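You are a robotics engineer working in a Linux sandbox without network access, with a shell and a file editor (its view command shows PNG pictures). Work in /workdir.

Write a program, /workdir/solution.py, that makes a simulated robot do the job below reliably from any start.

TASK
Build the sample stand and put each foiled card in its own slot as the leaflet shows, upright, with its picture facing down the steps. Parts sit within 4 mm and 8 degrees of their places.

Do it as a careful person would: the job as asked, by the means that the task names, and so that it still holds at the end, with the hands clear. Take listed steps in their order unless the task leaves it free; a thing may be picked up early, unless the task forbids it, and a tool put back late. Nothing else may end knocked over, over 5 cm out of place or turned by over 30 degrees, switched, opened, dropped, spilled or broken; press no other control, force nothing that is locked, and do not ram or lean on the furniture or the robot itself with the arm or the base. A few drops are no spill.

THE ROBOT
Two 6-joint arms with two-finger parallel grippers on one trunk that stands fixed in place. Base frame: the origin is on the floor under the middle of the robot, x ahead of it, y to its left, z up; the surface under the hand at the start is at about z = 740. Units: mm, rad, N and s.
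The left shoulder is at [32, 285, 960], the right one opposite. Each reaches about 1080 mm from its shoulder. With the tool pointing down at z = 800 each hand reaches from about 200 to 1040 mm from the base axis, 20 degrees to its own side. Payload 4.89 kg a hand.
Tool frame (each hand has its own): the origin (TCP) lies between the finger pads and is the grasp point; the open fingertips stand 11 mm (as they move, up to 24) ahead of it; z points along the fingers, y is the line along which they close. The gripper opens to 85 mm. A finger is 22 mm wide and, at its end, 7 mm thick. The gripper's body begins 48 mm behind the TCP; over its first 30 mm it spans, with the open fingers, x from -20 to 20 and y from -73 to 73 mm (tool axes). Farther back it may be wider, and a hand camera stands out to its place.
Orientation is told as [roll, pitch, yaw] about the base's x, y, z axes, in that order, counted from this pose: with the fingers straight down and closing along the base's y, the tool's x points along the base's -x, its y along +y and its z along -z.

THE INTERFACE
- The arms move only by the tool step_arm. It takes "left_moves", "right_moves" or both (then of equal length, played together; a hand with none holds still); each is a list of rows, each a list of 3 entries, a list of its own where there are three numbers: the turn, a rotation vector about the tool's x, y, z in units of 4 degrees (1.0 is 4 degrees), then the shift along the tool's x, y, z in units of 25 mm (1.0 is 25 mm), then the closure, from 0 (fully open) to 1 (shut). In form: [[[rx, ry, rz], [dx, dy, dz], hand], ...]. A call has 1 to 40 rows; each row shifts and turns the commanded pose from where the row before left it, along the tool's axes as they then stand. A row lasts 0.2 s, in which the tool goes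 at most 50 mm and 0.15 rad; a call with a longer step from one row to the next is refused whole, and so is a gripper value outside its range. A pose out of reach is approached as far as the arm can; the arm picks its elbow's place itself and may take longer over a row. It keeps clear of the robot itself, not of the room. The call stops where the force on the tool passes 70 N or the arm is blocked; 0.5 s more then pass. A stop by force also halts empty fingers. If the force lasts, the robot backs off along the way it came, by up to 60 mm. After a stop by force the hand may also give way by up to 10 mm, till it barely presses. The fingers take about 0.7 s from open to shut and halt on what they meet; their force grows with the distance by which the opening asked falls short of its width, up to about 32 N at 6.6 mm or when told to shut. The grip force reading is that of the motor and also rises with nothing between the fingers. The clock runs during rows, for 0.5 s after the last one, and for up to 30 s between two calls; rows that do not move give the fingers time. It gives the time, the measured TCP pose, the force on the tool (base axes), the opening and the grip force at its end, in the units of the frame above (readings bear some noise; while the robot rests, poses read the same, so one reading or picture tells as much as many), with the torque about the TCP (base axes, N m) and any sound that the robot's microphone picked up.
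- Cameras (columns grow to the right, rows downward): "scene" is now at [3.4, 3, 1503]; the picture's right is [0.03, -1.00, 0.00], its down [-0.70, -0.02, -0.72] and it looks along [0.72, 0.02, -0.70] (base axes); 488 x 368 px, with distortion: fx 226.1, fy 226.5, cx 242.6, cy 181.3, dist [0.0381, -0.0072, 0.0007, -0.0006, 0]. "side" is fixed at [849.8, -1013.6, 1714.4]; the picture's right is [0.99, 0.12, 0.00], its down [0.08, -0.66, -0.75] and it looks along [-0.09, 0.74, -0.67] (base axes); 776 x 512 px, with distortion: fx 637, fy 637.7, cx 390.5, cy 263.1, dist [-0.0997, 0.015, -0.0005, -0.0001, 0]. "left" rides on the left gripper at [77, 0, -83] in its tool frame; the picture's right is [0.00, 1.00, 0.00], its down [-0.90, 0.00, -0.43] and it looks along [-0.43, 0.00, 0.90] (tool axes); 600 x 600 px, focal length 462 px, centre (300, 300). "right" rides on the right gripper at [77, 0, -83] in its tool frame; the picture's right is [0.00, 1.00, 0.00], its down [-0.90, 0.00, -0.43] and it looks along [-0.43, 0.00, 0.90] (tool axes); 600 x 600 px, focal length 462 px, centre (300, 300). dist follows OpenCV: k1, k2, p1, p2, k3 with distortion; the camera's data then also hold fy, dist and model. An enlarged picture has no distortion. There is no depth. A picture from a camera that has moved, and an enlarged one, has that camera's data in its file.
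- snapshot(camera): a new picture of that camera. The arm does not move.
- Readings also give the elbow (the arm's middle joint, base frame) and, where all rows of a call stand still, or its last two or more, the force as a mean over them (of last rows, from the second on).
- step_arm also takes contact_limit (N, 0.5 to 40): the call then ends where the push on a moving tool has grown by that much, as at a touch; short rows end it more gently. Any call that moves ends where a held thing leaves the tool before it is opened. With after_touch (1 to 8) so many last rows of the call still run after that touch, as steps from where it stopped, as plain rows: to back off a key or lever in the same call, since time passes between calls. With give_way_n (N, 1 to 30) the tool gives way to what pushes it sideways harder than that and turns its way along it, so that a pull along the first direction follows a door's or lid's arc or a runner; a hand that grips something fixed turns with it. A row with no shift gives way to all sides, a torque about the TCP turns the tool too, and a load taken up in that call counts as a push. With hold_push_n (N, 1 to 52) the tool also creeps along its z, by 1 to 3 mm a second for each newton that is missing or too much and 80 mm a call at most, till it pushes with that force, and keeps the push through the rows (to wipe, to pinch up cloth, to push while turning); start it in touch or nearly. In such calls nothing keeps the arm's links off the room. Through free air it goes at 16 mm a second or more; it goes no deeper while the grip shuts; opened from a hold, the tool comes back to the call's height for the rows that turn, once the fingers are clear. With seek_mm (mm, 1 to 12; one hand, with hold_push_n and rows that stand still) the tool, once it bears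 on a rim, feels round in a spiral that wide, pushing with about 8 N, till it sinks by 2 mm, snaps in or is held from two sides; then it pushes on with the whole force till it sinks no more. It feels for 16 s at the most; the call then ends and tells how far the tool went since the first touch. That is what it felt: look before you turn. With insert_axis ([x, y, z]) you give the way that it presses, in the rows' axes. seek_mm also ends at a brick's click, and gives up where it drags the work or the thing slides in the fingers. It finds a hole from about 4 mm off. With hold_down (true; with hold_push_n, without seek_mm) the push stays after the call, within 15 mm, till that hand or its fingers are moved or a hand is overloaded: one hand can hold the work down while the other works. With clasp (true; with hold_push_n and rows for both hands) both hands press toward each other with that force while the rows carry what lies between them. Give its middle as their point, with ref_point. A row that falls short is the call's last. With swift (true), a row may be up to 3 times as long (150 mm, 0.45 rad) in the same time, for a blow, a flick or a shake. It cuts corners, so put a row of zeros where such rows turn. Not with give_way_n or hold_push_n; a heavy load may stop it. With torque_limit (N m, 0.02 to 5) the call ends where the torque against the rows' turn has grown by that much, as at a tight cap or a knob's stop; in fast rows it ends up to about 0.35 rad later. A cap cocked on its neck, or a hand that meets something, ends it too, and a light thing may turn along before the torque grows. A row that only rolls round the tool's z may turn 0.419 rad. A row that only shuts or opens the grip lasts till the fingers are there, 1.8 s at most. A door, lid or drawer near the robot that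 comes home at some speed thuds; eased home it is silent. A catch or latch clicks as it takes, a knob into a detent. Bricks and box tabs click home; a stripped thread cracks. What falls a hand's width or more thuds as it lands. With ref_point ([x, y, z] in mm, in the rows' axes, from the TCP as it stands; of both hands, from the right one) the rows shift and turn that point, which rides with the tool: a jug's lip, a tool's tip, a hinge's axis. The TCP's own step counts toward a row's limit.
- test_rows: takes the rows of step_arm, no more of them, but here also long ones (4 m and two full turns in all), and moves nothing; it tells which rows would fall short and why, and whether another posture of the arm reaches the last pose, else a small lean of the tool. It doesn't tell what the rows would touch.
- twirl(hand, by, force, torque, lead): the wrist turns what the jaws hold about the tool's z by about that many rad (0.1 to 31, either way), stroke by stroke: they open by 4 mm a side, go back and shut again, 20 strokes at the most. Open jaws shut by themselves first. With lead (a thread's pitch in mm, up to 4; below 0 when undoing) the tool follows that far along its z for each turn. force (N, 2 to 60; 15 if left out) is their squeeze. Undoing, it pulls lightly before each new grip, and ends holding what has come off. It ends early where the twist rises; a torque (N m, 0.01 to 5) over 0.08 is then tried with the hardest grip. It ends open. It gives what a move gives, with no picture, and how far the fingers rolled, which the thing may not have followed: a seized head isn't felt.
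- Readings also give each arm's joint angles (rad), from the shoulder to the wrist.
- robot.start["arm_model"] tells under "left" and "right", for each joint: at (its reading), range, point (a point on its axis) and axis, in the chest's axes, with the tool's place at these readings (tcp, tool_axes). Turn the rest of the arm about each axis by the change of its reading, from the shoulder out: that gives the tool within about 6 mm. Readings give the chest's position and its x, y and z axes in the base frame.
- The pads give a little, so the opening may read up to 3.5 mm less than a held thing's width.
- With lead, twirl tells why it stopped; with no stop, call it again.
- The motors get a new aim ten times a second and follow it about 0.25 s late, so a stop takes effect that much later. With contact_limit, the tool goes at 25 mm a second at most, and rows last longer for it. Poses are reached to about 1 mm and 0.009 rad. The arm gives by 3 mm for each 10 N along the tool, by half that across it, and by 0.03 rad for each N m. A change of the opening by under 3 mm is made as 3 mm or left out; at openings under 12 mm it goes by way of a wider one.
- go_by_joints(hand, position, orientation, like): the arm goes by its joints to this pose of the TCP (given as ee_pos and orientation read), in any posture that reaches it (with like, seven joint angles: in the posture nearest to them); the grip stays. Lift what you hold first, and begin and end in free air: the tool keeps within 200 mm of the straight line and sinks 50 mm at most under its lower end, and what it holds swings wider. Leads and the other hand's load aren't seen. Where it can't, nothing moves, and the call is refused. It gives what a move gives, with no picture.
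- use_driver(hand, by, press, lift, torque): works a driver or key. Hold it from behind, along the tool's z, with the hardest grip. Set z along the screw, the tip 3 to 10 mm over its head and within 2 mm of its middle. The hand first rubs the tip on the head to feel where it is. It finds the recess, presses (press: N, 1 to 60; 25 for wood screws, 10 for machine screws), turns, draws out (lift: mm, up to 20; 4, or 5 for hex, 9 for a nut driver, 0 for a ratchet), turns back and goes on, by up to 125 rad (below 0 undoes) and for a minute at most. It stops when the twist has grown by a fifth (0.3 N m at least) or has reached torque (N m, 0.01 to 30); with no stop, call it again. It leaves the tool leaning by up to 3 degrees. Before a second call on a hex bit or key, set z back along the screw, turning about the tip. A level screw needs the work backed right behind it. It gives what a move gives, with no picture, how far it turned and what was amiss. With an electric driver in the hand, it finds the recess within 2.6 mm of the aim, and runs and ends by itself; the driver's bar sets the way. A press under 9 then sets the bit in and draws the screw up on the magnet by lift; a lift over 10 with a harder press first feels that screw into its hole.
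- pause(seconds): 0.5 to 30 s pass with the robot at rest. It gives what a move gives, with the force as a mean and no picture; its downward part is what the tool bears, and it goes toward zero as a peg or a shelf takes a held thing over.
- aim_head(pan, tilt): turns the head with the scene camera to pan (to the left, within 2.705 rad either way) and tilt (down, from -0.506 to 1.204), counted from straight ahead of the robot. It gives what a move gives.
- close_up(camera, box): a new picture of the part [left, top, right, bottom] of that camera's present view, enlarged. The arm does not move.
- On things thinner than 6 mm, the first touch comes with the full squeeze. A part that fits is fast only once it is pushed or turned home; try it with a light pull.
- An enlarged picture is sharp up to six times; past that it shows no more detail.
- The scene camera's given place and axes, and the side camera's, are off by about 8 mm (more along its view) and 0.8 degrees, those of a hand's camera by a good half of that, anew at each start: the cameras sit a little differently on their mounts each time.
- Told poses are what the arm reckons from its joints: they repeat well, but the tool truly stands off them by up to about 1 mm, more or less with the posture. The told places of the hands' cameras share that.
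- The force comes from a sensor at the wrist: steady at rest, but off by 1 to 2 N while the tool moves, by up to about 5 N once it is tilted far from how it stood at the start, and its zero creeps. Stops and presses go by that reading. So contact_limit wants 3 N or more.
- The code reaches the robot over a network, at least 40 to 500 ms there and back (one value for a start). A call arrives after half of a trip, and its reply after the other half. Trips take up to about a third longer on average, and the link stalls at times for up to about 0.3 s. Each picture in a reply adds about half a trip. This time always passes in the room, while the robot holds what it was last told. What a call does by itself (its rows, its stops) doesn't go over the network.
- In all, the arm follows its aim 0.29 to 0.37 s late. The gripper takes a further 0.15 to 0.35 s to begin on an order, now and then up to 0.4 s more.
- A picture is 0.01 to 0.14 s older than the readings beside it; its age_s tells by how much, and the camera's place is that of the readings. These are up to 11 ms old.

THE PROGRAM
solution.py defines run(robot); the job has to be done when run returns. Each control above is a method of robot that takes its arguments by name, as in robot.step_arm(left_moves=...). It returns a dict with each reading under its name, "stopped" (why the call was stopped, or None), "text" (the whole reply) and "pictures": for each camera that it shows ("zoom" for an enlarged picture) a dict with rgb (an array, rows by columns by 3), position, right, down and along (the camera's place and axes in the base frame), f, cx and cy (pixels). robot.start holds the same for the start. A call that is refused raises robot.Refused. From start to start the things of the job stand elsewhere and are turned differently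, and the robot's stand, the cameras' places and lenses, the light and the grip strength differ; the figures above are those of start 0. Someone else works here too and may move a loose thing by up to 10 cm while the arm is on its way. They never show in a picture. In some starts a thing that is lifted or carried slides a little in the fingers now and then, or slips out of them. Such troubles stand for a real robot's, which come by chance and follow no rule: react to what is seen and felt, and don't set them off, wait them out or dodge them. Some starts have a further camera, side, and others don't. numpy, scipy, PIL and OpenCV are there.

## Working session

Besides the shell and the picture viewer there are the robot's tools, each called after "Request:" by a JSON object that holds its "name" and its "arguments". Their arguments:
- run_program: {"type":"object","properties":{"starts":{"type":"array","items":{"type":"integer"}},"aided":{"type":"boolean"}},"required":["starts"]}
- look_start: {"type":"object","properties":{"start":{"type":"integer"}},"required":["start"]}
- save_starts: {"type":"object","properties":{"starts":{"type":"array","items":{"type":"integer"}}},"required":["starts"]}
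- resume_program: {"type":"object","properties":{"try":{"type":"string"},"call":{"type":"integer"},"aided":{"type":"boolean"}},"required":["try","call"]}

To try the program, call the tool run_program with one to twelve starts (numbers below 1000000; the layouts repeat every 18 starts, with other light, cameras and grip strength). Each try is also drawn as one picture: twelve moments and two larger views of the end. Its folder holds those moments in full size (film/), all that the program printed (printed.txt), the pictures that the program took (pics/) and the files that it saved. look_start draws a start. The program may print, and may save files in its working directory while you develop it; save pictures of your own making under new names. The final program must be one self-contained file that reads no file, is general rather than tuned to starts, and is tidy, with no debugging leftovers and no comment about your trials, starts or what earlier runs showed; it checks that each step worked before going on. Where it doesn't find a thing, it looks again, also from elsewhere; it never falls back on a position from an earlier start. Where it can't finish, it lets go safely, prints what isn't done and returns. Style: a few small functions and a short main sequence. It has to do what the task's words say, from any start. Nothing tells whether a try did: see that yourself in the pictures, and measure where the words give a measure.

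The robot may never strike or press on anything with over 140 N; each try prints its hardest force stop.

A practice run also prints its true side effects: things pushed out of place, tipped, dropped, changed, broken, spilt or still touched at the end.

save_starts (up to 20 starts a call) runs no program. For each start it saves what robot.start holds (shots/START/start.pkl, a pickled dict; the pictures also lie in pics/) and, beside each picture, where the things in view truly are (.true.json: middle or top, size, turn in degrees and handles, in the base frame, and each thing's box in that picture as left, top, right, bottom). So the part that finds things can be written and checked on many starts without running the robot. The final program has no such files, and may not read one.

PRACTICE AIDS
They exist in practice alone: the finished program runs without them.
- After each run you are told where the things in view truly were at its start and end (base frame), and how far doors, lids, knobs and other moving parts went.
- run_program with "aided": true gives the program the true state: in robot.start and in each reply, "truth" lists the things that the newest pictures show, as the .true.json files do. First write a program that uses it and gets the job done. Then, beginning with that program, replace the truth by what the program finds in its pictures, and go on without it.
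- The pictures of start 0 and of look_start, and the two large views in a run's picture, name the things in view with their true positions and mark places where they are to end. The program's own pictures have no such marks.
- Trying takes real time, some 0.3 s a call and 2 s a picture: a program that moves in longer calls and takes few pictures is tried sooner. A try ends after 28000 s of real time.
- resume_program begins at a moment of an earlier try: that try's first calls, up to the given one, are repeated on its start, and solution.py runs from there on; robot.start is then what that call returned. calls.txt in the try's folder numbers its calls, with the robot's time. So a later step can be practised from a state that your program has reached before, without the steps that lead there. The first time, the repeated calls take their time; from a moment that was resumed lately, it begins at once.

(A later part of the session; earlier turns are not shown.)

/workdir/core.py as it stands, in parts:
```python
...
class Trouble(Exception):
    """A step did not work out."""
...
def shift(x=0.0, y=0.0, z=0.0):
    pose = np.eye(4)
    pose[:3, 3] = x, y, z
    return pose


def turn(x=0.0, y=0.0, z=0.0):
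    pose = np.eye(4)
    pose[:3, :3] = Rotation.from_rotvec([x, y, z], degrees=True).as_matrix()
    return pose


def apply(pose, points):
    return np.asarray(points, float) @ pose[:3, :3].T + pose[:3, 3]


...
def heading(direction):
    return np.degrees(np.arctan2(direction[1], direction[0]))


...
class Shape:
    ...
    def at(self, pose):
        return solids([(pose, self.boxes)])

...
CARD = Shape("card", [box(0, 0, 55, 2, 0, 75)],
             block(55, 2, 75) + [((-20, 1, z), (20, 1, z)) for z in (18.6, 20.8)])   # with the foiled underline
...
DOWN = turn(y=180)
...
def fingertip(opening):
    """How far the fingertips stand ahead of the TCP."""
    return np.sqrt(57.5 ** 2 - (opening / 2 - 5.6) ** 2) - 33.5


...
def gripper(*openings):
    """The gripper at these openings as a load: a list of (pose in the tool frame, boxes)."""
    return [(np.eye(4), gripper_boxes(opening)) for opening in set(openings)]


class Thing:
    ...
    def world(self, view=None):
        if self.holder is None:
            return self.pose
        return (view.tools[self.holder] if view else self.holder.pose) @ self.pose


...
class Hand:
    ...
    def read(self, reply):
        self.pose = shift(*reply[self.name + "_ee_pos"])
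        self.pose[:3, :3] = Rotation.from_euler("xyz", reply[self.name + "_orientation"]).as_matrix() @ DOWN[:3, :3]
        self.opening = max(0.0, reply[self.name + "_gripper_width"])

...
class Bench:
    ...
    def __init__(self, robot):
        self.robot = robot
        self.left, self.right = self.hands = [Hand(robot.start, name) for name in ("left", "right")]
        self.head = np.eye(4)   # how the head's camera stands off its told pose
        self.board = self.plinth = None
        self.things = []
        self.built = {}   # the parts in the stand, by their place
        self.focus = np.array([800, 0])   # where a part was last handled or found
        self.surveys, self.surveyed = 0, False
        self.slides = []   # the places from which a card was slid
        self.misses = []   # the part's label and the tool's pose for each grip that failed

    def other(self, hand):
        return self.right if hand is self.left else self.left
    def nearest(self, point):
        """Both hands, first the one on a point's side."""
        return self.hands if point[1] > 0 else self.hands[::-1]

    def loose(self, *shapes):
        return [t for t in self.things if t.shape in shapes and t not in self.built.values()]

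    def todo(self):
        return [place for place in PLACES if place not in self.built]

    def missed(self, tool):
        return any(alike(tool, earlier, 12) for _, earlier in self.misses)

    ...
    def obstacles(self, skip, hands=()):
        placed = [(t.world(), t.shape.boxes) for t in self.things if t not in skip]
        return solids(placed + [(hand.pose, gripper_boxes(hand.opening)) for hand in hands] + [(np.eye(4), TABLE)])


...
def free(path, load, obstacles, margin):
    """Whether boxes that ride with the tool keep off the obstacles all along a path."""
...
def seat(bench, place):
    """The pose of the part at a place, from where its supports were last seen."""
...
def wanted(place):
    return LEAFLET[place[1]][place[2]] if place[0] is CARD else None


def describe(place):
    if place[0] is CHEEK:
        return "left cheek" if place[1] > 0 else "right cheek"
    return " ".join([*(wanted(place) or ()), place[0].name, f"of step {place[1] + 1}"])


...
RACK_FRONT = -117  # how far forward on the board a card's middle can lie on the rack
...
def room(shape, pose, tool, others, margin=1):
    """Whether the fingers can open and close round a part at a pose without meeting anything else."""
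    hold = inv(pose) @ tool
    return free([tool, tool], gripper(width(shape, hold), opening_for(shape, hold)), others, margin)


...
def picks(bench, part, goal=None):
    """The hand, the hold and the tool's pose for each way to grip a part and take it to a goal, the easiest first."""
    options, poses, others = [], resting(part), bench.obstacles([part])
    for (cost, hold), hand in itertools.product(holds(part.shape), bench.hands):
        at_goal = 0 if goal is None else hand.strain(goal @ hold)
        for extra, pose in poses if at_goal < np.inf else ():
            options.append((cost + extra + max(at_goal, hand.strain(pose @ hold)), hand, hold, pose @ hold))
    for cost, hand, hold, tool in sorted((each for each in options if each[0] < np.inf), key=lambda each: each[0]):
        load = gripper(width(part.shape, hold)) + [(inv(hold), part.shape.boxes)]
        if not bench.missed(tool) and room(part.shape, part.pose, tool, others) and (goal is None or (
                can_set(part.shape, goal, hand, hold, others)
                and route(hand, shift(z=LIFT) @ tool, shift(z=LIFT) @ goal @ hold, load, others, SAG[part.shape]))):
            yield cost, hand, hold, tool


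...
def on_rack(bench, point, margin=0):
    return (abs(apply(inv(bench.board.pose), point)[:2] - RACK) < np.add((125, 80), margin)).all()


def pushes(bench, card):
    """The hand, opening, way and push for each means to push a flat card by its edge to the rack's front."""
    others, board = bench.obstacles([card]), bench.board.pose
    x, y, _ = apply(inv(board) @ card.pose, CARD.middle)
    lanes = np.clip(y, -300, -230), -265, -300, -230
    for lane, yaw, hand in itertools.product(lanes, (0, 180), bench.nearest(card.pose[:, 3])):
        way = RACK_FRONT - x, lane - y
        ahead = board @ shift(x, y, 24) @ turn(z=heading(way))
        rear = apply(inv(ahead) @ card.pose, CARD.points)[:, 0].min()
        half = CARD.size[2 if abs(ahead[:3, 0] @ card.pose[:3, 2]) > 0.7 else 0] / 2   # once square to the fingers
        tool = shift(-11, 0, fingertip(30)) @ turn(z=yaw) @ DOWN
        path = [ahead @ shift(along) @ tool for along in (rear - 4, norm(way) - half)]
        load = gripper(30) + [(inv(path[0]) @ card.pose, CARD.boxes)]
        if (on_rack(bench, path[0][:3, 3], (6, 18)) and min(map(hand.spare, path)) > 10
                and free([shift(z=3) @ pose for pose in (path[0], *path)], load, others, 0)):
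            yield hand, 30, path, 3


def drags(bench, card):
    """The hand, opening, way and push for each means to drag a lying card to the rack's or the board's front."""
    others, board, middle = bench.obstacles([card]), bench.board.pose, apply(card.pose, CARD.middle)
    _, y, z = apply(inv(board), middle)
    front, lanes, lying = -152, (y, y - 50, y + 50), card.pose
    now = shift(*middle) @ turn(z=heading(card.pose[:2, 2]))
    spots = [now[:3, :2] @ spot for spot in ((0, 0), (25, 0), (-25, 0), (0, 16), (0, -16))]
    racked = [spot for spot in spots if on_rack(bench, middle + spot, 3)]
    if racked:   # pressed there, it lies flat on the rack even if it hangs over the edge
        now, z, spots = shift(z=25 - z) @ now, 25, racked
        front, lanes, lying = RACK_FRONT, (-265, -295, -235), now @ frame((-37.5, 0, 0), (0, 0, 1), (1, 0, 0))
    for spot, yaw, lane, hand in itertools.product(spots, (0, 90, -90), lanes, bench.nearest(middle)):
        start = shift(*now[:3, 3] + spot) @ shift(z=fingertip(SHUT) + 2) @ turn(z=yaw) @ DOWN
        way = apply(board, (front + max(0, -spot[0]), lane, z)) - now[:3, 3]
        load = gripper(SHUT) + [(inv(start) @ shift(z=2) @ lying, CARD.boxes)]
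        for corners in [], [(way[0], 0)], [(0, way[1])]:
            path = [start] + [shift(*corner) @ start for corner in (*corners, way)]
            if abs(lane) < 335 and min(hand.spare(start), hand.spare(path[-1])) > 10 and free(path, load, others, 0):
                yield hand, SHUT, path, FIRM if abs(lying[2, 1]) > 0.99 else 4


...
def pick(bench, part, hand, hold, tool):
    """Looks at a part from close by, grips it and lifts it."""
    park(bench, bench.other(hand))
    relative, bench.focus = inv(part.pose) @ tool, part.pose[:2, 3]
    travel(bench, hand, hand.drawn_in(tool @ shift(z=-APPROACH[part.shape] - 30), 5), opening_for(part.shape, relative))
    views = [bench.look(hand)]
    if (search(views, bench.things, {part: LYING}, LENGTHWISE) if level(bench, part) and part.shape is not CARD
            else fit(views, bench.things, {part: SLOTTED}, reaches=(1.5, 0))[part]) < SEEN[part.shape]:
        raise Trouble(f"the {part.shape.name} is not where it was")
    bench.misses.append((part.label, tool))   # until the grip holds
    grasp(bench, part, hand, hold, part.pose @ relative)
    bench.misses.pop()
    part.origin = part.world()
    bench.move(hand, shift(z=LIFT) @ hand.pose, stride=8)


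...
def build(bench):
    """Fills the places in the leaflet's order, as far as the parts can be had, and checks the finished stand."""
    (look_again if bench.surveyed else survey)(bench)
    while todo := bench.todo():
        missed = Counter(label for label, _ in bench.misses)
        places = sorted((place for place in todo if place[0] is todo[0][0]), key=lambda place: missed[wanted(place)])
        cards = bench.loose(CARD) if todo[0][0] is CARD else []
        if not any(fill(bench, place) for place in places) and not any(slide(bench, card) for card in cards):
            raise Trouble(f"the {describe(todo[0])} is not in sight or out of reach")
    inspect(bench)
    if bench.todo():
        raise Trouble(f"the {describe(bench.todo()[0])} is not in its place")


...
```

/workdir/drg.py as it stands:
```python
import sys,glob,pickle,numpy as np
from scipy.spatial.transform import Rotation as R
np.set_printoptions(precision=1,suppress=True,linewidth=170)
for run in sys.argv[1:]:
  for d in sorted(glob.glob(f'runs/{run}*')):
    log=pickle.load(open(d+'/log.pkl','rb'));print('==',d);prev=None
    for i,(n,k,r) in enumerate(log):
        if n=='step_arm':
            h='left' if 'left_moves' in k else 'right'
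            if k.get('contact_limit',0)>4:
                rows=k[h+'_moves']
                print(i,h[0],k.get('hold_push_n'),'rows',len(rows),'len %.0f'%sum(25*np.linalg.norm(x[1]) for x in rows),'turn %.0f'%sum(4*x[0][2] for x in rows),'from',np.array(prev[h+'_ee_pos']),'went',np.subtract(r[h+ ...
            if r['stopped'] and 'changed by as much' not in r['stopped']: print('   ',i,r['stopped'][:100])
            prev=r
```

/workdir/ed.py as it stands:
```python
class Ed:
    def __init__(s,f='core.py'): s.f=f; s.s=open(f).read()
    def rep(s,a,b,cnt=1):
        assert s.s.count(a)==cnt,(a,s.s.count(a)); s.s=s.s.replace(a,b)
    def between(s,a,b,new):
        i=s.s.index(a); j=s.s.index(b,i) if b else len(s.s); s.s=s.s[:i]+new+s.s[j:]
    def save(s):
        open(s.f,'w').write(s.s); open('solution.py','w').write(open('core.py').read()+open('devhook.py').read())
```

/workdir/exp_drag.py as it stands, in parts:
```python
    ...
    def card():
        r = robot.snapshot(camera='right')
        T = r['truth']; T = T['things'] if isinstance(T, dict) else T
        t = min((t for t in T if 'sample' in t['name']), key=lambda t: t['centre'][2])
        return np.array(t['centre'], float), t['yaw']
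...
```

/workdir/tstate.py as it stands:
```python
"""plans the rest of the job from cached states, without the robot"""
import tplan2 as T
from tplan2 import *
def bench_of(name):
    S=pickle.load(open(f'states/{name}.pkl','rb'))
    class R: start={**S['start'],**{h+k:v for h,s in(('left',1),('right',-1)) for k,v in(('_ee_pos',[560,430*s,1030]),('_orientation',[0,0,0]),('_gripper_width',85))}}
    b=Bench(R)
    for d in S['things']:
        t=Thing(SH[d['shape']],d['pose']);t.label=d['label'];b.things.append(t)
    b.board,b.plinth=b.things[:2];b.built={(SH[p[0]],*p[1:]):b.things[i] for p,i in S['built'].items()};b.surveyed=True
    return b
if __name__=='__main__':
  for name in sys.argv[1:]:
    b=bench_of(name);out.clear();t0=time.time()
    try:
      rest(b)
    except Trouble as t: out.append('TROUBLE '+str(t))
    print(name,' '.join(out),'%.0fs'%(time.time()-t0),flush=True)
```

```bash
cd /workdir && python3 dropsum.py 056_ | uniq -c | cut -c1-150 | grep -v "handover\|The stand"; cat exp_push.py | head -60
```

```text
      1 == 056_start6000
      1    !! the rail is not seen in the fingers.
      1    !! the rail is not where it was.
      1    !! the card is not where it was.
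      1    DROP black flower card of step 3 row 9 at [  53.75 -106.61  175.12] call 416
      1    seen black, flower [  55 -179   52] n [-1. -0. -0.] up [ 0.  -0.9  0.4]
      1    !! no free way for the right hand.
      1    !! no free way for the right hand.
      1    !! no free way for the right hand.
      1    !! no free way for the right hand.
      1    !! no free way for the right hand.
      1    Not done: black flower card of step 3, cream star card of step 3
      1 == 056_start6001
      1    DROP black wreath card of step 1 row 7 at [ -35.62 -124.46  123.69] call 190
      1    seen black, wreath [ -81 -120   36] n [-0.6  0.   0.8] up [ 0.8 -0.   0.6]
      1    seen black, wreath [ -99 -105   24] n [-0.3  0.   1. ] up [1.  0.2 0.3]
      1    slid
      1    seen black, wreath [-116  -67   14] n [0. 0. 1.] up [ 0.9  0.4 -0. ]
      1    slid
      1    seen black, wreath [-141  -66   13] n [-0.  0.  1.] up [ 0.9  0.4 -0. ]
      1    slid
      1    scoop
      1 == 056_start6002
      1    !! the rail is not where it was.
      1    seen rail [173 166  18] n [ 0.9  0.1 -0.3] up [ 0.3 -0.   0.9]
      1    DROP blue star card of step 1 row 12 at [-34.4  -60.62 123.62] call 214
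      1    seen blue, star [ -34 -170   59] n [-1. -0.  0.] up [ 0.  -0.3 -1. ]
      1 == 056_start6003
      1    !! the right hand was stopped: stopped in row 7 (right hand): the held thing left the tool; the commande
      1    seen blue, star [  18 -207   56] n [-0.8 -0.  -0.6] up [-0.6  0.   0.8]
      2    slid
      1    seen blue, star [  39 -192   26] n [-0.  0. -1.] up [-1. -0.  0.]
      1    slid
      1    DROP blue wreath card of step 3 row 12 at [ 48.63   2.53 213.2 ] call 428
      1     lacking [('blue', 'wreath')] built 12
      1    seen blue, star [  30 -196   26] n [-0.  0. -1.] up [-1. -0.  0.]
      1     lacking [('blue', 'wreath')] built 12
      1    slid
      1    seen blue, wreath [ -13 -217   26] n [-0. -0. -1.] up [-1. -0.  0.]
      1     lacking [('blue', 'star')] built 12
      1    slid
      1    seen blue, wreath [ -60 -249   26] n [ 0.  0. -1.] up [-1. -0. -0.]
      1     lacking [('blue', 'star')] built 12
      1    slid
      1    seen blue, wreath [-109 -250   26] n [-0. -0. -1.] up [-1. -0.  0.]
      1     lacking [('blue', 'star')] built 12
      1    slid
      1    scoop
      1    !! the blue wreath card of step 3 does not sit right.
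      1    seen blue, star [ 52  45 147] n [-1.  -0.  -0.1] up [-0.1  0.   1. ]
      1     lacking [('blue', 'wreath')] built 12
      1    !! the blue wreath card of step 3 is not in sight or out of reach.
      1     lacking [('blue', 'wreath')] built 13
      1    !! the blue wreath card of step 3 is not in sight or out of reach.
      1     lacking [('blue', 'wreath')] built 13
      1    !! the blue wreath card of step 3 is not in sight or out of reach.
      1     lacking [('blue', 'wreath')] built 13
      1    !! the blue wreath card of step 3 is not in sight or out of reach.
      1     lacking [('blue', 'wreath')] built 13
      1    !! the blue wreath card of step 3 is not in sight or out of reach.
      1     lacking [('blue', 'wreath')] built 13
      1    !! the blue wreath card of step 3 is not in sight or out of reach.
      1    Not done: blue wreath card of step 3
      1 == 056_start6004
      1    DROP blue wreath card of step 3 row 10 at [ 52.24 -81.35 174.85] call 278
      1    seen blue, wreath [  21 -182   29] n [-0.   0.1 -1. ] up [-0.3 -0.9 -0.1]
      1    seen blue, wreath [  19 -179   29] n [-0.   0.1 -1. ] up [-0.3 -1.  -0.1]
      1    slid
      1    seen blue, wreath [  16 -182   29] n [-0.   0.1 -1. ] up [-0.3 -1.  -0.1]
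      1    slid
      1    seen blue, flower [  6 -84 120] n [-1.  -0.  -0.1] up [-0.1  0.   1. ]
      1    seen blue, wreath [  17 -186   29] n [-0.   0.1 -1. ] up [-0.3 -0.9 -0.1]
      1    slid
      1    seen blue, wreath [  15 -193   26] n [-0.  0. -1.] up [-0.3 -1.  -0. ]
      1    slid
      1    seen blue, wreath [  17 -212   25] n [ 0.  0. -1.] up [-0.3 -1.  -0. ]
      1    slid
      1    seen blue, wreath [ -56 -240   52] n [1.  0.2 0. ] up [ 0.2 -1.   0. ]
      1    slid
      1 == 056_start6005
      1    DROP black wreath card of step 1 row 7 at [ -33.49 -123.99  123.99] call 188
      1    seen black, wreath [ -12 -123   89] n [-0.5  0.   0.9] up [0.9 0.  0.5]
      1    scoop
      1    !! the card is not in the grip.
      1    seen black, wreath [ -99 -118   -1] n [ 0.8  0.  -0.6] up [ 0.6 -0.   0.8]
      6    !! the black wreath card of step 1 is not in sight or out of reach.
      1    Not done: black wreath card of step 1
      1 == 056_start6006
      1    !! the cheek is not where it was.
      1    !! the fingers met something beside the rail.
      1    DROP blue star card of step 1 row 4 at [   1.82 -129.62  144.49] call 233
      1     lacking [('blue', 'star')] built 6
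      1    !! the fingers met something beside the card.
      1     lacking [('blue', 'star')] built 10
      1    !! the card is not seen in the fingers.
      1    seen blue, wreath [ -30 -217   27] n [ 0. -0. -1.] up [-0. -1.  0.]
      1    seen blue, star [ -28 -292   27] n [ 0.  0. -1.] up [0. 1. 0.]
      1     lacking [('black', 'flower'), ('cream', 'star')] built 10
      1    seen black, flower [ 53 -24 152] n [-1.  0. -0.] up [-0.1 -0.2  1. ]
      1    seen blue, wreath [ -48 -214   26] n [ 0.  0. -1.] up [-0.  1.  0.]
      1    seen blue, star [ -74 -291   52] n [ 1. -0.  0.] up [-0. -1.  0.]
      1     lacking [('cream', 'star')] built 10
      1    slid
      1    seen blue, wreath [ -57 -226   25] n [ 0.  0. -1.] up [-0. -1. -0.]
      1     lacking [('cream', 'star')] built 12
      1    slid
      1    seen blue, wreath [ -68 -225   26] n [ 0. -0. -1.] up [-0.3  1.  -0. ]
      1     lacking [('cream', 'star')] built 12
      1    slid
      1    seen blue, wreath [ -73 -229   26] n [ 0.  0. -1.] up [-0.3  1.   0. ]
      1     lacking [('cream', 'star')] built 12
      1    slid
      1    seen blue, wreath [ -77 -237   25] n [ 0.  0. -1.] up [-0.3  1.  -0. ]
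      1     lacking [('cream', 'star')] built 12
      1    slid
      1    seen blue, wreath [ -84 -243   26] n [ 0.  0. -1.] up [-0.2  1.   0. ]
      1     lacking [('cream', 'star')] built 12
      1    slid
      1    seen blue, wreath [ -88 -248   25] n [ 0.  0. -1.] up [-0.2  1.  -0. ]
      1     lacking [('cream', 'star')] built 12
      1    slid
      1    seen blue, wreath [ -93 -250   26] n [-0.  0. -1.] up [-0.2  1.   0. ]
      1     lacking [('cream', 'star')] built 12
      1    slid
      1    seen blue, wreath [ -94 -253   26] n [-0. -0. -1.] up [-0.2  1.  -0. ]
      1     lacking [('cream', 'star')] built 12
      1    slid
      1     lacking [('cream', 'star')] built 12
      1    slid
      1    Traceback (most recent call last):
      1 == 056_start6007
      1    DROP blue wreath card of step 3 row 10 at [ 53.45 -81.21 175.8 ] call 278
      1    seen blue, wreath [  56 -200   52] n [-1. -0. -0.] up [ 0. -1. -0.]
      1 == 056_start6008
      1    !! the right cheek does not sit right.
      1    seen cheek [  10 -125   67] n [ 0.  1. -0.] up [0. 0. 1.]
      1    !! the right hand was stopped: stopped in row 6 (right hand): the held thing left the tool; the commande
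      1    !! the left hand was stopped: stopped in row 5 (left hand): the held thing left the tool; the commanded 
      1    !! the rail is not in the grip.
      1    seen rail [175 -61  18] n [ 0.9  0.2 -0.2] up [0.2 0.  1. ]
      1    !! the rail is not in the grip.
      1    seen rail [190 -58  16] n [ 1.   0.2 -0.2] up [ 0.2 -0.   1. ]
      1    !! the rail is not in the grip.
      1     lacking ['rail'] built 4
      1    !! the rail of step 3 is not in sight or out of reach.
      1     lacking ['rail'] built 4
      1    !! the rail of step 3 is not in sight or out of reach.
      1     lacking ['rail'] built 4
      1    !! the rail of step 3 is not in sight or out of reach.
      1    Not done: rail of step 3, cream flower card of step 1, blue star card of step 1, black wreath card of step 1, 
      1 == 056_start6009
      1    DROP black flower card of step 3 row 4 at [  38.66 -222.65  177.85] call 310
      1    seen black, flower [  28 -223   27] n [ 0. -0.  1.] up [ 1. -0. -0.]
      1    seen black, flower [  33 -223   27] n [ 0. -0.  1.] up [ 1. -0. -0.]
      1    slid
      1    seen blue, flower [  6 -83 120] n [-1.  -0.  -0.1] up [-0.1  0.   1. ]
      1    seen black, flower [  42 -220   27] n [0. 0. 1.] up [ 1. -0. -0.]
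      1    slid
      1    seen black, flower [  52 -222   27] n [-0.  0.  1.] up [ 1. -0.  0.]
      1    slid
      1    seen black, flower [  62 -222   27] n [-0. -0.  1.] up [ 1. -0.  0.]
      3    slid
      1    seen black, flower [ -94 -208   27] n [-0. -0.  1.] up [ 0.7 -0.7 -0. ]
      1    slid
      1    scoop
      1    !! the card is not seen in the fingers.
      1    seen black, flower [-51 229  14] n [ 0.  0. -1.] up [-0.  1.  0.]
      1    seen black, flower [-152  229   14] n [ 0.  0. -1.] up [-0.  1.  0.]
      1    slid
      1    scoop
      1    !! the black flower card of step 3 does not sit right.
      1    seen black, flower [ 53 -21 147] n [-1.  0. -0.] up [ 0. -0. -1.]
      1 == 056_start6010
      1    DROP cream flower card of step 1 row 5 at [ -34.36 -280.77  123.9 ] call 144
      1    seen cream, flower [ -62 -308   27] n [-0.  0. -1.] up [-1. -0.  0.]
      1    seen cream, flower [ -51 -308   27] n [-0.  0. -1.] up [-1.  0.  0.]
      1    slid
      1    seen cream, flower [ -41 -308   27] n [-0.  0. -1.] up [-1.  0.  0.]
      1    slid
      1    seen cream, flower [ -36 -308   27] n [-0.  0. -1.] up [-1.  0.  0.]
      2    slid
      1    seen cream, flower [-102 -278   27] n [ 0.  0. -1.] up [-1.  0. -0.]
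      1    slid
      1    scoop
      1 == 056_start6011
      1    !! the plinth was not recognised.
      1    DROP black wreath card of step 1 row 5 at [ -32.86 -125.32  123.83] call 204
      1    seen black, wreath [ -78 -111   37] n [-0.6  0.   0.8] up [ 0.8 -0.   0.6]
      1    seen black, wreath [ -95 -119   26] n [-0.3  0.   1. ] up [ 0.9 -0.3  0.3]
      1    slid
      1    seen black, wreath [-110 -110   24] n [-0.2  0.   1. ] up [ 0.9 -0.4  0.2]
      1    slid
      1    seen black, wreath [-115 -106   14] n [-0. -0.  1.] up [ 0.9 -0.5 -0. ]
      1    slid
      1    seen black, wreath [-151 -106   14] n [-0.  0.  1.] up [ 0.9 -0.5  0. ]
      1    slid
      1    scoop

_BUDGET = 600
def _true_card(bench):
    r = bench.robot.snapshot(camera='right')
    T = r['truth']; T = T['things'] if isinstance(T, dict) else T
    c = [t for t in T if 'sample' in t['name'] and t['centre'][2] < 775]
    if not c: print(r['truth'])
    return np.array(c[0]['centre'], float), c[0]['yaw']
def _run(robot):
    bench = Bench(robot); hand = bench.right; B = bench.board.pose
    card = min(bench.loose(CARD), key=lambda t: apply(t.pose, CARD.middle)[2])
    print([(t.label, apply(inv(B) @ t.pose, CARD.middle), t.pose[:3, 2]) for t in bench.loose(CARD)])
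    bench.things = [t for t in bench.things if t not in bench.loose(CARD)]
    travel(bench, hand, shift(800, -250, 900) @ DOWN, 30)
    mid, yaw0 = _true_card(bench); first = shift(*-apply(card.pose, CARD.middle)) @ card.pose; yaw = yaw0
    for goal, push, stride in _TRIALS:
        pose = shift(*mid) @ turn(z=yaw - yaw0) @ first
        x, y, _ = apply(inv(B), mid); way = goal[0] - x, goal[1] - y
        ahead = B @ shift(x, y, 24) @ turn(z=heading(way))
        rear = apply(inv(ahead) @ pose, CARD.points)[:, 0].min()
        half = CARD.size[2 if abs(ahead[:3, 0] @ pose[:3, 2]) > 0.7 else 0] / 2
        path = [ahead @ shift(along - 11, 0, fingertip(30)) @ turn(z=180 * (ahead[0, 0] < 0)) @ DOWN for along in (rear - 4, norm(way) - half)]
        bench.move(hand, path[0] @ shift(z=-40), path[0] @ shift(z=-5), stride=25)
        left = _feel(bench, hand, path[0] @ shift(z=10), 1); dz = hand.pose[2, 3] - path[0][2, 3]
        path = [shift(*hand.pose[:3, 3] - path[0][:3, 3]) @ p for p in path]
        n = len(robot.log)
        st = bench.step(hand, hand.rest(4) + hand.rows(path, stride), hold_push_n=push, contact_limit=10 + 1.5 * push); p1 = hand.pose; F = robot.log[-1][2]['right_contact_force']
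        bench.step(hand, hand.rows([hand.pose @ shift(z=-12)], 4) + [[[0, 0, 0], [0, 0, -1.6], hand.closure]] * 2 + hand.rest(1))
        new, yaw = _true_card(bench)
        print('TRIAL', (goal, push, stride), 'card from', np.array([x, y]), 'to', apply(inv(B), new), 'yaw', yaw, 'dz %.1f' % dz, 'finger short by', p1[:3, 3] - path[-1][:3, 3], F, (st or '')[:18])
        mid = new
_TRIALS = [((-60, -222), 3, 2), ((60, -222), 3, 2), ((-60, -222), 3, 2), ((60, -222), 3, 4), ((-60, -222), 3, 4), ((30, -280), 3, 2), ((-60, -280), 3, 2), ((30, -230), 3, 2), ((-60, -230), 3, 4), ((0, -290), 3, 4), ((-60, -240), 3, 4), ((50, -240), 3, 4), ((-117, -265), 3, 2)]
```

```bash
cd /workdir && (timeout 500 python3 twin.py 059_start6013 > tw_6013.txt 2>&1 &) ; (timeout 500 python3 twin.py 059_start6015 > tw_6015.txt 2>&1 &) ; python3 - <<'E'
from ed import Ed
e=Ed()
e.between('def pushes(bench, card):','def drags(bench, card):','''def pushes(bench, card):
    """The hand, opening, way and push for each means to push a flat card by its edge to the rack's front.

    Both fingers stand behind the card, or else one behind and one before it; one at least slides on the rack.
    """
    others, board = bench.obstacles([card]), bench.board.pose
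    x, y, _ = apply(inv(board) @ card.pose, CARD.middle)
    lanes = np.clip(y, -300, -230), -265, -300, -230
    for yaw, lane, hand in itertools.product((0, 180, 90, -90), lanes, bench.nearest(card.pose[:, 3])):
        way, (opening, offset, breadth) = (RACK_FRONT - x, lane - y), (85, 42.5, 11) if yaw % 180 else (30, -11, 22)
        ahead, tool = board @ shift(x, y, 24) @ turn(z=heading(way)), shift(offset, 0, fingertip(opening)) @ turn(z=yaw)
        along, across, _ = apply(inv(ahead) @ card.pose, CARD.points).T
        half = CARD.size[2 if abs(ahead[:3, 0] @ card.pose[:3, 2]) > 0.7 else 0] / 2   # once square to the fingers
        path = [ahead @ shift(at) @ tool @ DOWN for at in (along[abs(across) < breadth].min() - 4, norm(way) - half)]
        load = gripper(opening) + [(inv(path[0]) @ card.pose, CARD.boxes)]
        if (any(on_rack(bench, apply(path[0], (0, side * (opening / 2 + 3), 0))) for side in (-1, 1))
                and min(map(hand.spare, path)) > 10 and free(path[:1] * 2, load[:1], CARD.at(card.pose), 1.5)
                and free([shift(z=3) @ pose for pose in (path[0], *path)], load, others, 0)):
            yield hand, opening, path, 3


''')
e.rep('''        self.misses = []   # the part's label and the tool's pose for each grip that failed
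''','''        self.misses = []   # the part's label and the tool's pose for each grip that failed
        self.margin = 1    # the room that the fingers want beside them to pick a part
''')
e.rep('''        if not bench.missed(tool) and room(part.shape, part.pose, tool, others) and (goal is None or (''',
'''        if not bench.missed(tool) and room(part.shape, part.pose, tool, others, bench.margin) and (goal is None or (''')
e.rep('''    bench.misses.pop()
    part.origin = part.world()
''','''    bench.misses.pop()
    part.origin, bench.margin = part.world(), 1
''')
e.rep('''for card in cards):
            raise Trouble(f"the {describe(todo[0])} is not in sight or out of reach")''','''for card in cards):
            bench.margin -= 1
            raise Trouble(f"the {describe(todo[0])} is not in sight or out of reach")''')
e.save()
E
awk 'length>120' core.py; cat tslide.py | head -30; sleep 150; cat tw_6013.txt tw_6015.txt | cut -c1-170
```

```text
import sys
from tplan2 import *
b,d=load(sys.argv[1])
try: rest(b)
except Trouble as t: print(t)
for card in b.loose(CARD):
    print(card.label, apply(inv(b.board.pose)@card.pose,CARD.middle), (inv(b.board.pose)@card.pose)[:3,1],(inv(b.board.pose)@card.pose)[:3,2])
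    f0=G['free'];seen=[]
    def fr(path,load,obs,m):
        r=[]
        for k,L in enumerate((load[:1],load[1:])):
            g=[gap(solids([(t@p,bx) for p,bx in L]),obs) for t in path]
            r.append('%s min %.1f at %d/%d'%('gc'[k],min(g),int(np.argmin(g)),len(g)))
        s=(np.round(apply(inv(b.board.pose),path[0][:3,3])).tolist(),round(heading(path[0][:2,1]))%180,round(sum(spin_of(q@inv(a))[2] for a,q in zip(path,path[1:]))),r)
        seen.append((min(gap(solids([(t@p,bx) for p,bx in load]),obs) for t in path),s))
        return False
    G['free']=fr
    list(slides(b,card))
    for x in sorted(seen,key=lambda x:-x[0])[:8]:print(x)
167 AGAIN ('blue', 'wreath') [ 802.78 -247.04  789.33] n [-1.    0.    0.01] up [0.01 0.   1.  ] ['0.43', '0.00', '-0.16', '0.00']
167 AGAIN ('black', 'flower') [ 752.56 -247.05  789.27] n [-1.   -0.    0.01] up [ 0.01 -0.    1.  ] ['0.34', '-0.32', '0.04', '-0.40']
167 AGAIN ('black', 'wreath') [ 702.46 -247.21  789.2 ] n [-1.   -0.    0.01] up [0.01 0.   1.  ] ['0.48', '-0.45', '-0.16', '-0.15']
167 AGAIN ('blue', 'flower') [ 702.77 -333.4   789.12] n [-1. -0.  0.] up [ 0. -0.  1.] ['0.36', '-0.26', '0.04', '-0.13']
167 AGAIN ('cream', 'wreath') [ 903.5  -247.02  789.33] n [-1. -0. -0.] up [-0.  0.  1.] ['0.46', '0.00', '-0.21', '0.00']
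167 AGAIN ('black', 'star') [ 803.28 -333.28  788.67] n [-1.   -0.01  0.01] up [ 0.01 -0.    1.  ] ['0.36', '0.00', '-0.21', '0.00']
167 AGAIN ('blue', 'star') [ 853.15 -246.99  787.9 ] n [-1. -0.  0.] up [0. 0. 1.] ['0.22', '0.00', '-0.17', '0.00']
167 AGAIN ('cream', 'star') [ 853.43 -333.34  788.15] n [-1.   -0.   -0.01] up [-0.01  0.    1.  ] ['0.29', '0.00', '-0.22', '0.00']
167 AGAIN ('cream', 'flower') [ 768.28 -239.68  801.86] n [-1. -0.  0.] up [0. 0. 1.] ['0.30', '-0.36', '-0.10', '-0.39']
STATE before 148 after 167
201 SEAT ('blue', 'star') ['0.36', '0.00', '-0.18', '0.00']
223 SEAT ('black', 'wreath') ['0.50', '0.00', '-0.18', '0.00']
245 SEAT ('black', 'star') ['0.42', '0.00', '-0.21', '0.00']
```

```bash
cd /workdir && for i in $(seq 60); do if grep -q "STATE before 32\|STATE before 3[0-9][0-9]" tw_6013.txt && grep -q "STATE before 3[0-9][0-9]" tw_6015.txt; then break; fi; sleep 4; done; grep STATE tw_6013.txt tw_6015.txt; ls states | grep 059
```

```text
tw_6013.txt:STATE before 303 after 322
tw_6015.txt:STATE before 148 after 167
tw_6015.txt:STATE before 335 after 354
tw_6015.txt:STATE before 354 after 373
tw_6015.txt:STATE before 373 after 392
tw_6015.txt:STATE before 392 after 411
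tw_6015.txt:STATE before 411 after 430
059_start6013_303.pkl
059_start6013_322.pkl
059_start6015_148.pkl
059_start6015_167.pkl
059_start6015_335.pkl
059_start6015_354.pkl
059_start6015_373.pkl
059_start6015_392.pkl
059_start6015_411.pkl
059_start6015_430.pkl
```

```bash
cd /workdir && pkill -f twin.py; cat > tpush.py <<'E'
from tstate import *
b=bench_of('059_start6013_322');B=b.board.pose
card=min(b.loose(CARD),key=lambda t:apply(t.pose,CARD.middle)[2])
print([(t.label,apply(inv(B)@t.pose,CARD.middle)) for t in b.loose(CARD)])
first=shift(*-apply(card.pose,CARD.middle))@card.pose;z=apply(card.pose,CARD.middle)[2]
for x,y,yaw in [(90,-222,0),(98,-221,0),(-20,-210,0),(-20,-210,90),(17,-212,-70),(100,-310,90),(80,-300,30),(60,-200,20),(30,-196,0)]:
    card.pose=shift(*apply(B,(x,y,0))[:2],z)@turn(z=yaw)@first
    W=list(pushes(b,card))
    print(x,y,yaw,len(W),[(w[0].name,w[1],apply(inv(B),w[2][0][:3,3]).round(),apply(inv(B),w[2][1][:3,3]).round(),round(heading(w[2][0][:2,0]))) for w in W[:2]])
b=bench_of('059_start6015_354')
for m in (1,0,-1):
    b.margin=m
    for place in b.todo():
        part=[p for p in b.loose(CARD) if p.label==wanted(place)][0]
        W=list(itertools.islice(picks(b,part,seat(b,place)),1));W2=list(itertools.islice(picks(b,part),1))
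        print(m,part.label,[(round(w[0]),w[1].name,apply(w[2],(0,0,24)).round(),w[2][:3,2]) for w in W+W2])
E
python3 tpush.py
```

```text
[(('cream', 'star'), array([  50.27, -309.07,   50.49])), (('black', 'flower'), array([  89.02, -221.86,   26.05]))]
90 -222 0 2 [('right', 85, array([  89., -222.,   35.]), array([-122., -230.,   35.]), -88), ('right', 85, array([  89., -222.,   35.]), array([-122., -230.,   35.]), -88)]
98 -221 0 2 [('right', 85, array([  97., -221.,   35.]), array([-122., -230.,   35.]), -87), ('right', 85, array([  97., -221.,   35.]), array([-122., -230.,   35.]), -87)]
-20 -210 0 0 []
-20 -210 90 4 [('right', 85, array([ -21., -210.,   35.]), array([-130., -272.,   35.]), 120), ('right', 85, array([ -28., -212.,   35.]), array([-132., -233.,   35.]), -78)]
17 -212 -70 6 [('right', 85, array([   7., -216.,   35.]), array([-131., -271.,   35.]), 112), ('right', 85, array([  10., -216.,   35.]), array([-130., -308.,   35.]), 123)]
100 -310 90 0 []
80 -300 30 0 []
60 -200 20 1 [('right', 85, array([  59., -200.,   35.]), array([-122., -267.,   35.]), -70)]
30 -196 0 0 []
1 ('cream', 'flower') []
1 ('black', 'flower') []
0 ('cream', 'flower') [(10, 'right', array([ 0.,  0., 58.]), array([ 0.,  0., -1.])), (10, 'right', array([ 0.,  0., 58.]), array([ 0.,  0., -1.]))]
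0 ('black', 'flower') []
-1 ('cream', 'flower') [(10, 'right', array([ 0.,  0., 58.]), array([ 0.,  0., -1.])), (10, 'right', array([ 0.,  0., 58.]), array([ 0.,  0., -1.]))]
-1 ('black', 'flower') []
```

```bash
cd /workdir && python3 - <<'E'
from ed import Ed
e=Ed()
e.rep('''    lanes = np.clip(y, -300, -230), -265, -300, -230
''','''    lanes = np.clip(y, -300, -230), -265, -300, -230, np.clip(y, -320, -205)
''')
e.save()
E
python3 tpush.py | head -10 | cut -c1-200; cp core.py core_v16.py; echo "_BUDGET = 45" > exp_b.py; python3 mkstate.py 059_start6013:322 exp_b.py
```

```text
[(('cream', 'star'), array([  50.27, -309.07,   50.49])), (('black', 'flower'), array([  89.02, -221.86,   26.05]))]
90 -222 0 3 [('right', 85, array([  89., -222.,   35.]), array([-122., -230.,   35.]), -88), ('right', 85, array([  89., -222.,   35.]), array([-122., -230.,   35.]), -88)]
98 -221 0 3 [('right', 85, array([  97., -221.,   35.]), array([-122., -230.,   35.]), -87), ('right', 85, array([  97., -221.,   35.]), array([-122., -230.,   35.]), -87)]
-20 -210 0 2 [('right', 30, array([  33., -210.,   47.]), array([ -69., -210.,   47.]), -180), ('right', 85, array([ -21., -210.,   35.]), array([-122., -210.,   35.]), -90)]
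-20 -210 90 6 [('right', 30, array([  23., -210.,   47.]), array([ -79., -210.,   47.]), -180), ('right', 85, array([ -21., -210.,   35.]), array([-130., -272.,   35.]), 120)]
17 -212 -70 8 [('right', 30, array([  69., -212.,   47.]), array([ -79., -212.,   47.]), -180), ('right', 85, array([   7., -216.,   35.]), array([-131., -271.,   35.]), 112)]
100 -310 90 0 []
80 -300 30 0 []
60 -200 20 1 [('right', 85, array([  59., -200.,   35.]), array([-122., -267.,   35.]), -70)]
30 -196 0 1 [('right', 85, array([  30., -196.,   35.]), array([-122., -205.,   35.]), -86)]
322 t 693.3 built 12 held []
```

Request:
{"name": "resume_program", "arguments": {"try": "059_start6013", "call": 320}}

```text
start 6013: the program ran to its end; ended at 797 s after 45 calls; force stops 0; side effects: sample board is still touched; sample black flower is still touched; picture: runs/060_start6013/film.png
truly, at the start (base frame, mm): stepped cheek middle [720.0, 355.0, 798.0], turned -90.0 degrees; stepped cheek middle [886.0, 355.0, 798.0], turned -90.0 degrees; card rail middle [803.0, 290.0, 761.0], turned 0.0 degrees; flower sample middle [753.0, -283.0, 789.0], turned -90.0 degrees; star sample middle [853.0, -197.0, 789.0], turned -90.0 degrees; wreath sample middle [703.0, -197.0, 789.0], turned -90.0 degrees; card rail middle [803.0, 235.0, 761.0], turned 0.0 degrees; star sample middle [803.0, -283.0, 789.0], turned -90.0 degrees; wreath sample middle [903.0, -197.0, 789.0], turned -90.0 degrees; flower sample middle [703.0, -283.0, 789.0], turned -90.0 degrees; card rail middle [676.0, 45.0, 761.0], turned 80.0 degrees; wreath sample middle [803.0, -197.0, 789.0], turned -90.0 degrees; flower sample middle [753.0, -197.0, 789.0], turned -90.0 degrees; star sample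 middle [853.0, -283.0, 789.0], turned -90.0 degrees; stand plinth middle [813.0, 5.0, 761.0], turned -90.0 degrees
truly, at the end (base frame, mm): stepped cheek middle [814.0, -100.0, 806.0], turned -90.0 degrees; stepped cheek middle [813.0, 110.0, 806.0], turned -90.0 degrees; card rail middle [857.0, 4.0, 851.0], turned -90.0 degrees; flower sample middle [769.0, 68.0, 833.0], turned -89.0 degrees; star sample middle [767.0, 4.0, 833.0], turned -90.0 degrees; wreath sample middle [770.0, -60.0, 833.0], turned -90.0 degrees; card rail middle [813.0, 4.0, 825.0], turned 90.0 degrees; star sample middle [811.0, 68.0, 859.0], turned -90.0 degrees; wreath sample middle [813.0, 4.0, 859.0], turned -90.0 degrees; flower sample middle [813.0, -59.0, 859.0], turned -90.0 degrees; card rail middle [769.0, 4.0, 799.0], turned -90.0 degrees; wreath sample middle [857.0, 68.0, 885.0], turned -90.0 degrees; flower sample middle [887.0, -197.0, 765.0], turned -89.0 degrees; star sample middle [858.0, -60.0, 885.0], turned -90.0 degrees; work board middle [803.0, 25.0, 752.0], turned -90.0 degrees; stand plinth middle [813.0, 5.0, 761.0], turned -90.0 degrees

  File "solution.py", line 1348, in slide
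    wipe(bench, hand, path, push * touched)
    ~~~~^^^^^^^^^^^^^^^^^^^^^^^^^^^^^^^^^^^
  File "solution.py", line 1327, in wipe
    if bench.step(hand, rows[first:first + 10], **options) or hand.pose[2, 3] < lowest:
       ~~~~~~~~~~^^^^^^^^^^^^^^^^^^^^^^^^^^^^^^^^^^^^^^^^^
  File "solution.py", line 1739, in _step
    if len(_cur[0].log) > _BUDGET: raise _Budget
                                   ^^^^^^^^^^^^^
<run_path>._Budget




                                                                                                                                                                                                                                                                                                                                                                                                                                                                                                                                                                                                                                                                                                                                                                                                                                                                                                                                                                                                                                                                                                                                                                                                                                                                                                                                                                                                                                                                                                                                                                                                                                                                                                                                                                                                                                                                                                                                                                                                                                         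                                       
cpu 9.0 calls 46
```

```bash
cd /workdir; echo "_BUDGET = 78" > exp_b.py; python3 mkstate.py 059_start6013:322 exp_b.py; python3 drg.py 060_ | cut -c1-200; grep -a "feel" runs/060_start6013/printed.txt | tail -3 | cut -c1-200
```

```text
322 t 693.3 built 12 held []
== runs/060_start6013
45 r 3 rows 10 len 10 turn 0 from [ 892.6 -197.9  775. ] went [-9.9  0.1 -0.2] dyaw -0 F [1.5, 0.1, 2.6] w 85.5 
   #37 feel went [-0.1  0.3 -9. ] left 1.58 F [0.5, -0.1, 3.3] T [-0.01, 0.07, 0.05] miss -0.14 | 0.02 -0.20
   #43 feel went [  0.5   0.1 -58. ] left 0.37 F [-0.2, 0.3, 0.5] T [-0.04, -0.02, 0.01] 
   #44 feel went [ 0.  -0.1 -5.4] left 10.40 F [-0.2, 0.5, 1.0] T [-0.04, 0.02, 0.02] 
```

Request:
{"name": "resume_program", "arguments": {"try": "059_start6013", "call": 320}}

```text
start 6013: the program ran to its end; ended at 883 s after 78 calls; force stops 0; side effects: none; picture: runs/061_start6013/film.png
truly, at the start (base frame, mm): stepped cheek middle [720.0, 355.0, 798.0], turned -90.0 degrees; stepped cheek middle [886.0, 355.0, 798.0], turned -90.0 degrees; card rail middle [803.0, 290.0, 761.0], turned 0.0 degrees; flower sample middle [753.0, -283.0, 789.0], turned -90.0 degrees; star sample middle [853.0, -197.0, 789.0], turned -90.0 degrees; wreath sample middle [703.0, -197.0, 789.0], turned -90.0 degrees; card rail middle [803.0, 235.0, 761.0], turned 0.0 degrees; star sample middle [803.0, -283.0, 789.0], turned -90.0 degrees; wreath sample middle [903.0, -197.0, 789.0], turned -90.0 degrees; flower sample middle [703.0, -283.0, 789.0], turned -90.0 degrees; card rail middle [676.0, 45.0, 761.0], turned 80.0 degrees; wreath sample middle [803.0, -197.0, 789.0], turned -90.0 degrees; flower sample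 middle [753.0, -197.0, 789.0], turned -90.0 degrees; star sample middle [853.0, -283.0, 789.0], turned -90.0 degrees; stand plinth middle [813.0, 5.0, 761.0], turned -90.0 degrees
truly, at the end (base frame, mm): stepped cheek middle [813.0, -100.0, 806.0], turned -90.0 degrees; stepped cheek middle [813.0, 110.0, 806.0], turned -90.0 degrees; card rail middle [858.0, 4.0, 851.0], turned -90.0 degrees; flower sample middle [769.0, 68.0, 833.0], turned -89.0 degrees; star sample middle [767.0, 4.0, 833.0], turned -90.0 degrees; wreath sample middle [770.0, -60.0, 833.0], turned -90.0 degrees; card rail middle [813.0, 4.0, 825.0], turned 90.0 degrees; star sample middle [811.0, 68.0, 859.0], turned -90.0 degrees; wreath sample middle [813.0, 4.0, 859.0], turned -90.0 degrees; flower sample middle [812.0, -59.0, 859.0], turned -90.0 degrees; card rail middle [769.0, 4.0, 799.0], turned -90.0 degrees; wreath sample middle [857.0, 68.0, 885.0], turned -90.0 degrees; flower sample middle [685.0, -206.0, 765.0], turned -88.0 degrees; star sample middle [858.0, -60.0, 885.0], turned -90.0 degrees; work board middle [803.0, 25.0, 752.0], turned -90.0 degrees; stand plinth middle [813.0, 5.0, 761.0], turned -90.0 degrees
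, pose, *a, **k); r = [l[2] for l in _cur[0].log if l[0] == 'step_arm'][-1]
                                 ~~~~~^^^^^^^^^^^^^^^^^^^^^^^^^^^
  File "solution.py", line 708, in feel
    self.step(hand, hand.rows([pose], stride), contact_limit=TOUCH)
    ~~~~~~~~~^^^^^^^^^^^^^^^^^^^^^^^^^^^^^^^^^^^^^^^^^^^^^^^^^^^^^^
  File "solution.py", line 1739, in _step
    if len(_cur[0].log) > _BUDGET: raise _Budget
                                   ^^^^^^^^^^^^^
<run_path>._Budget




                                                                                                                                                                                                                                                                                                                                                                                                                                                                                                                                                                                                                                                                                                                                                                                                                                                                                                                                                                                                                                                                                                                                                                                                                                                                                                                                                                                                                                                                                                                                                                                                                                                                                                                                                                                                                                                                                                                                                                                               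                                                                                 
cpu 12.3 calls 79
```

```bash
cd /workdir && python3 - <<'E'
import ast,re
src=open('core.py').read();t=ast.parse(src)
names=[n.name for n in ast.walk(t) if isinstance(n,(ast.FunctionDef,ast.ClassDef))]+[x.id for n in t.body if isinstance(n,ast.Assign) for tg in n.targets for x in ast.walk(tg) if isinstance(x,ast.Name)]
names+=[a.asname or a.name for n in t.body if isinstance(n,(ast.Import,ast.ImportFrom)) for a in n.names]
print('unused:',[n for n in names if len(re.findall(r'\b'+n+r'\b',src))<2])
for f in ast.walk(t):
    if isinstance(f,ast.FunctionDef):
        st={x.id for x in ast.walk(f) if isinstance(x,ast.Name) and isinstance(x.ctx,ast.Store)}|{a.arg for a in f.args.args};ld={x.id for x in ast.walk(f) if isinstance(x,ast.Name) and isinstance(x.ctx,ast.Load)}
        if st-ld-{'_','self'}: print(f.name,st-ld)
E
grep -n "open(\|pickle\|trial\|earlier run\|start [0-9]" core.py; grep -n "def identify" -A20 core.py; grep -c "" core.py
```

```text
unused: ['run']
896:def identify(bench, views, shape, label, pose):
897-    """The part that fits the views best near a proposed pose, and its share."""
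898-    part, rolls = Thing(shape, pose, label=label), [turn(x=a) for a in (-30, 30) if shape is RAIL]
899-    part.pivot, things = shift(*shape.middle), bench.things + [part]
900-    share = search(views, things, {part: TUMBLED}, [turn()] + rolls, (12, 5, 2, 0))
901-    for least in (0.25, 0.45):
902-        if share > least:
903-            turn_to_marks(views, part, things)
904-            share = search(views, things, {part: TUMBLED}, LENGTHWISE + rolls)
905-        if share > SURE or not rolls:
906-            break
907-    part.pivot = np.eye(4)
908-    if level(bench, part):
909-        part.pose = upright(bench, part.pose)
910-        share = fit(views, things, {part: LYING})[part]
911-    return part, min(share, SURE) if shape is CARD and marks(views, part, things) < MARKED else share
912-
913-
914-def overlaps(part, others):
915-    """Whether a part cuts through another of its kind, or is that one found once more."""
916-    return any(gap(part.shape.at(part.pose), t.shape.at(t.pose)) < -5
1596
```

```bash
cd /workdir && pkill -f "tsf.py|twin.py"; cp core.py solution.py && cp core.py core_v17.py && python3 -c "import solution; print(solution.run)" && md5sum solution.py
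```

```text
<function run at 0x7f1e15563d80>
862a85b40731dd7fa1a32a4bff4d0775  solution.py
```

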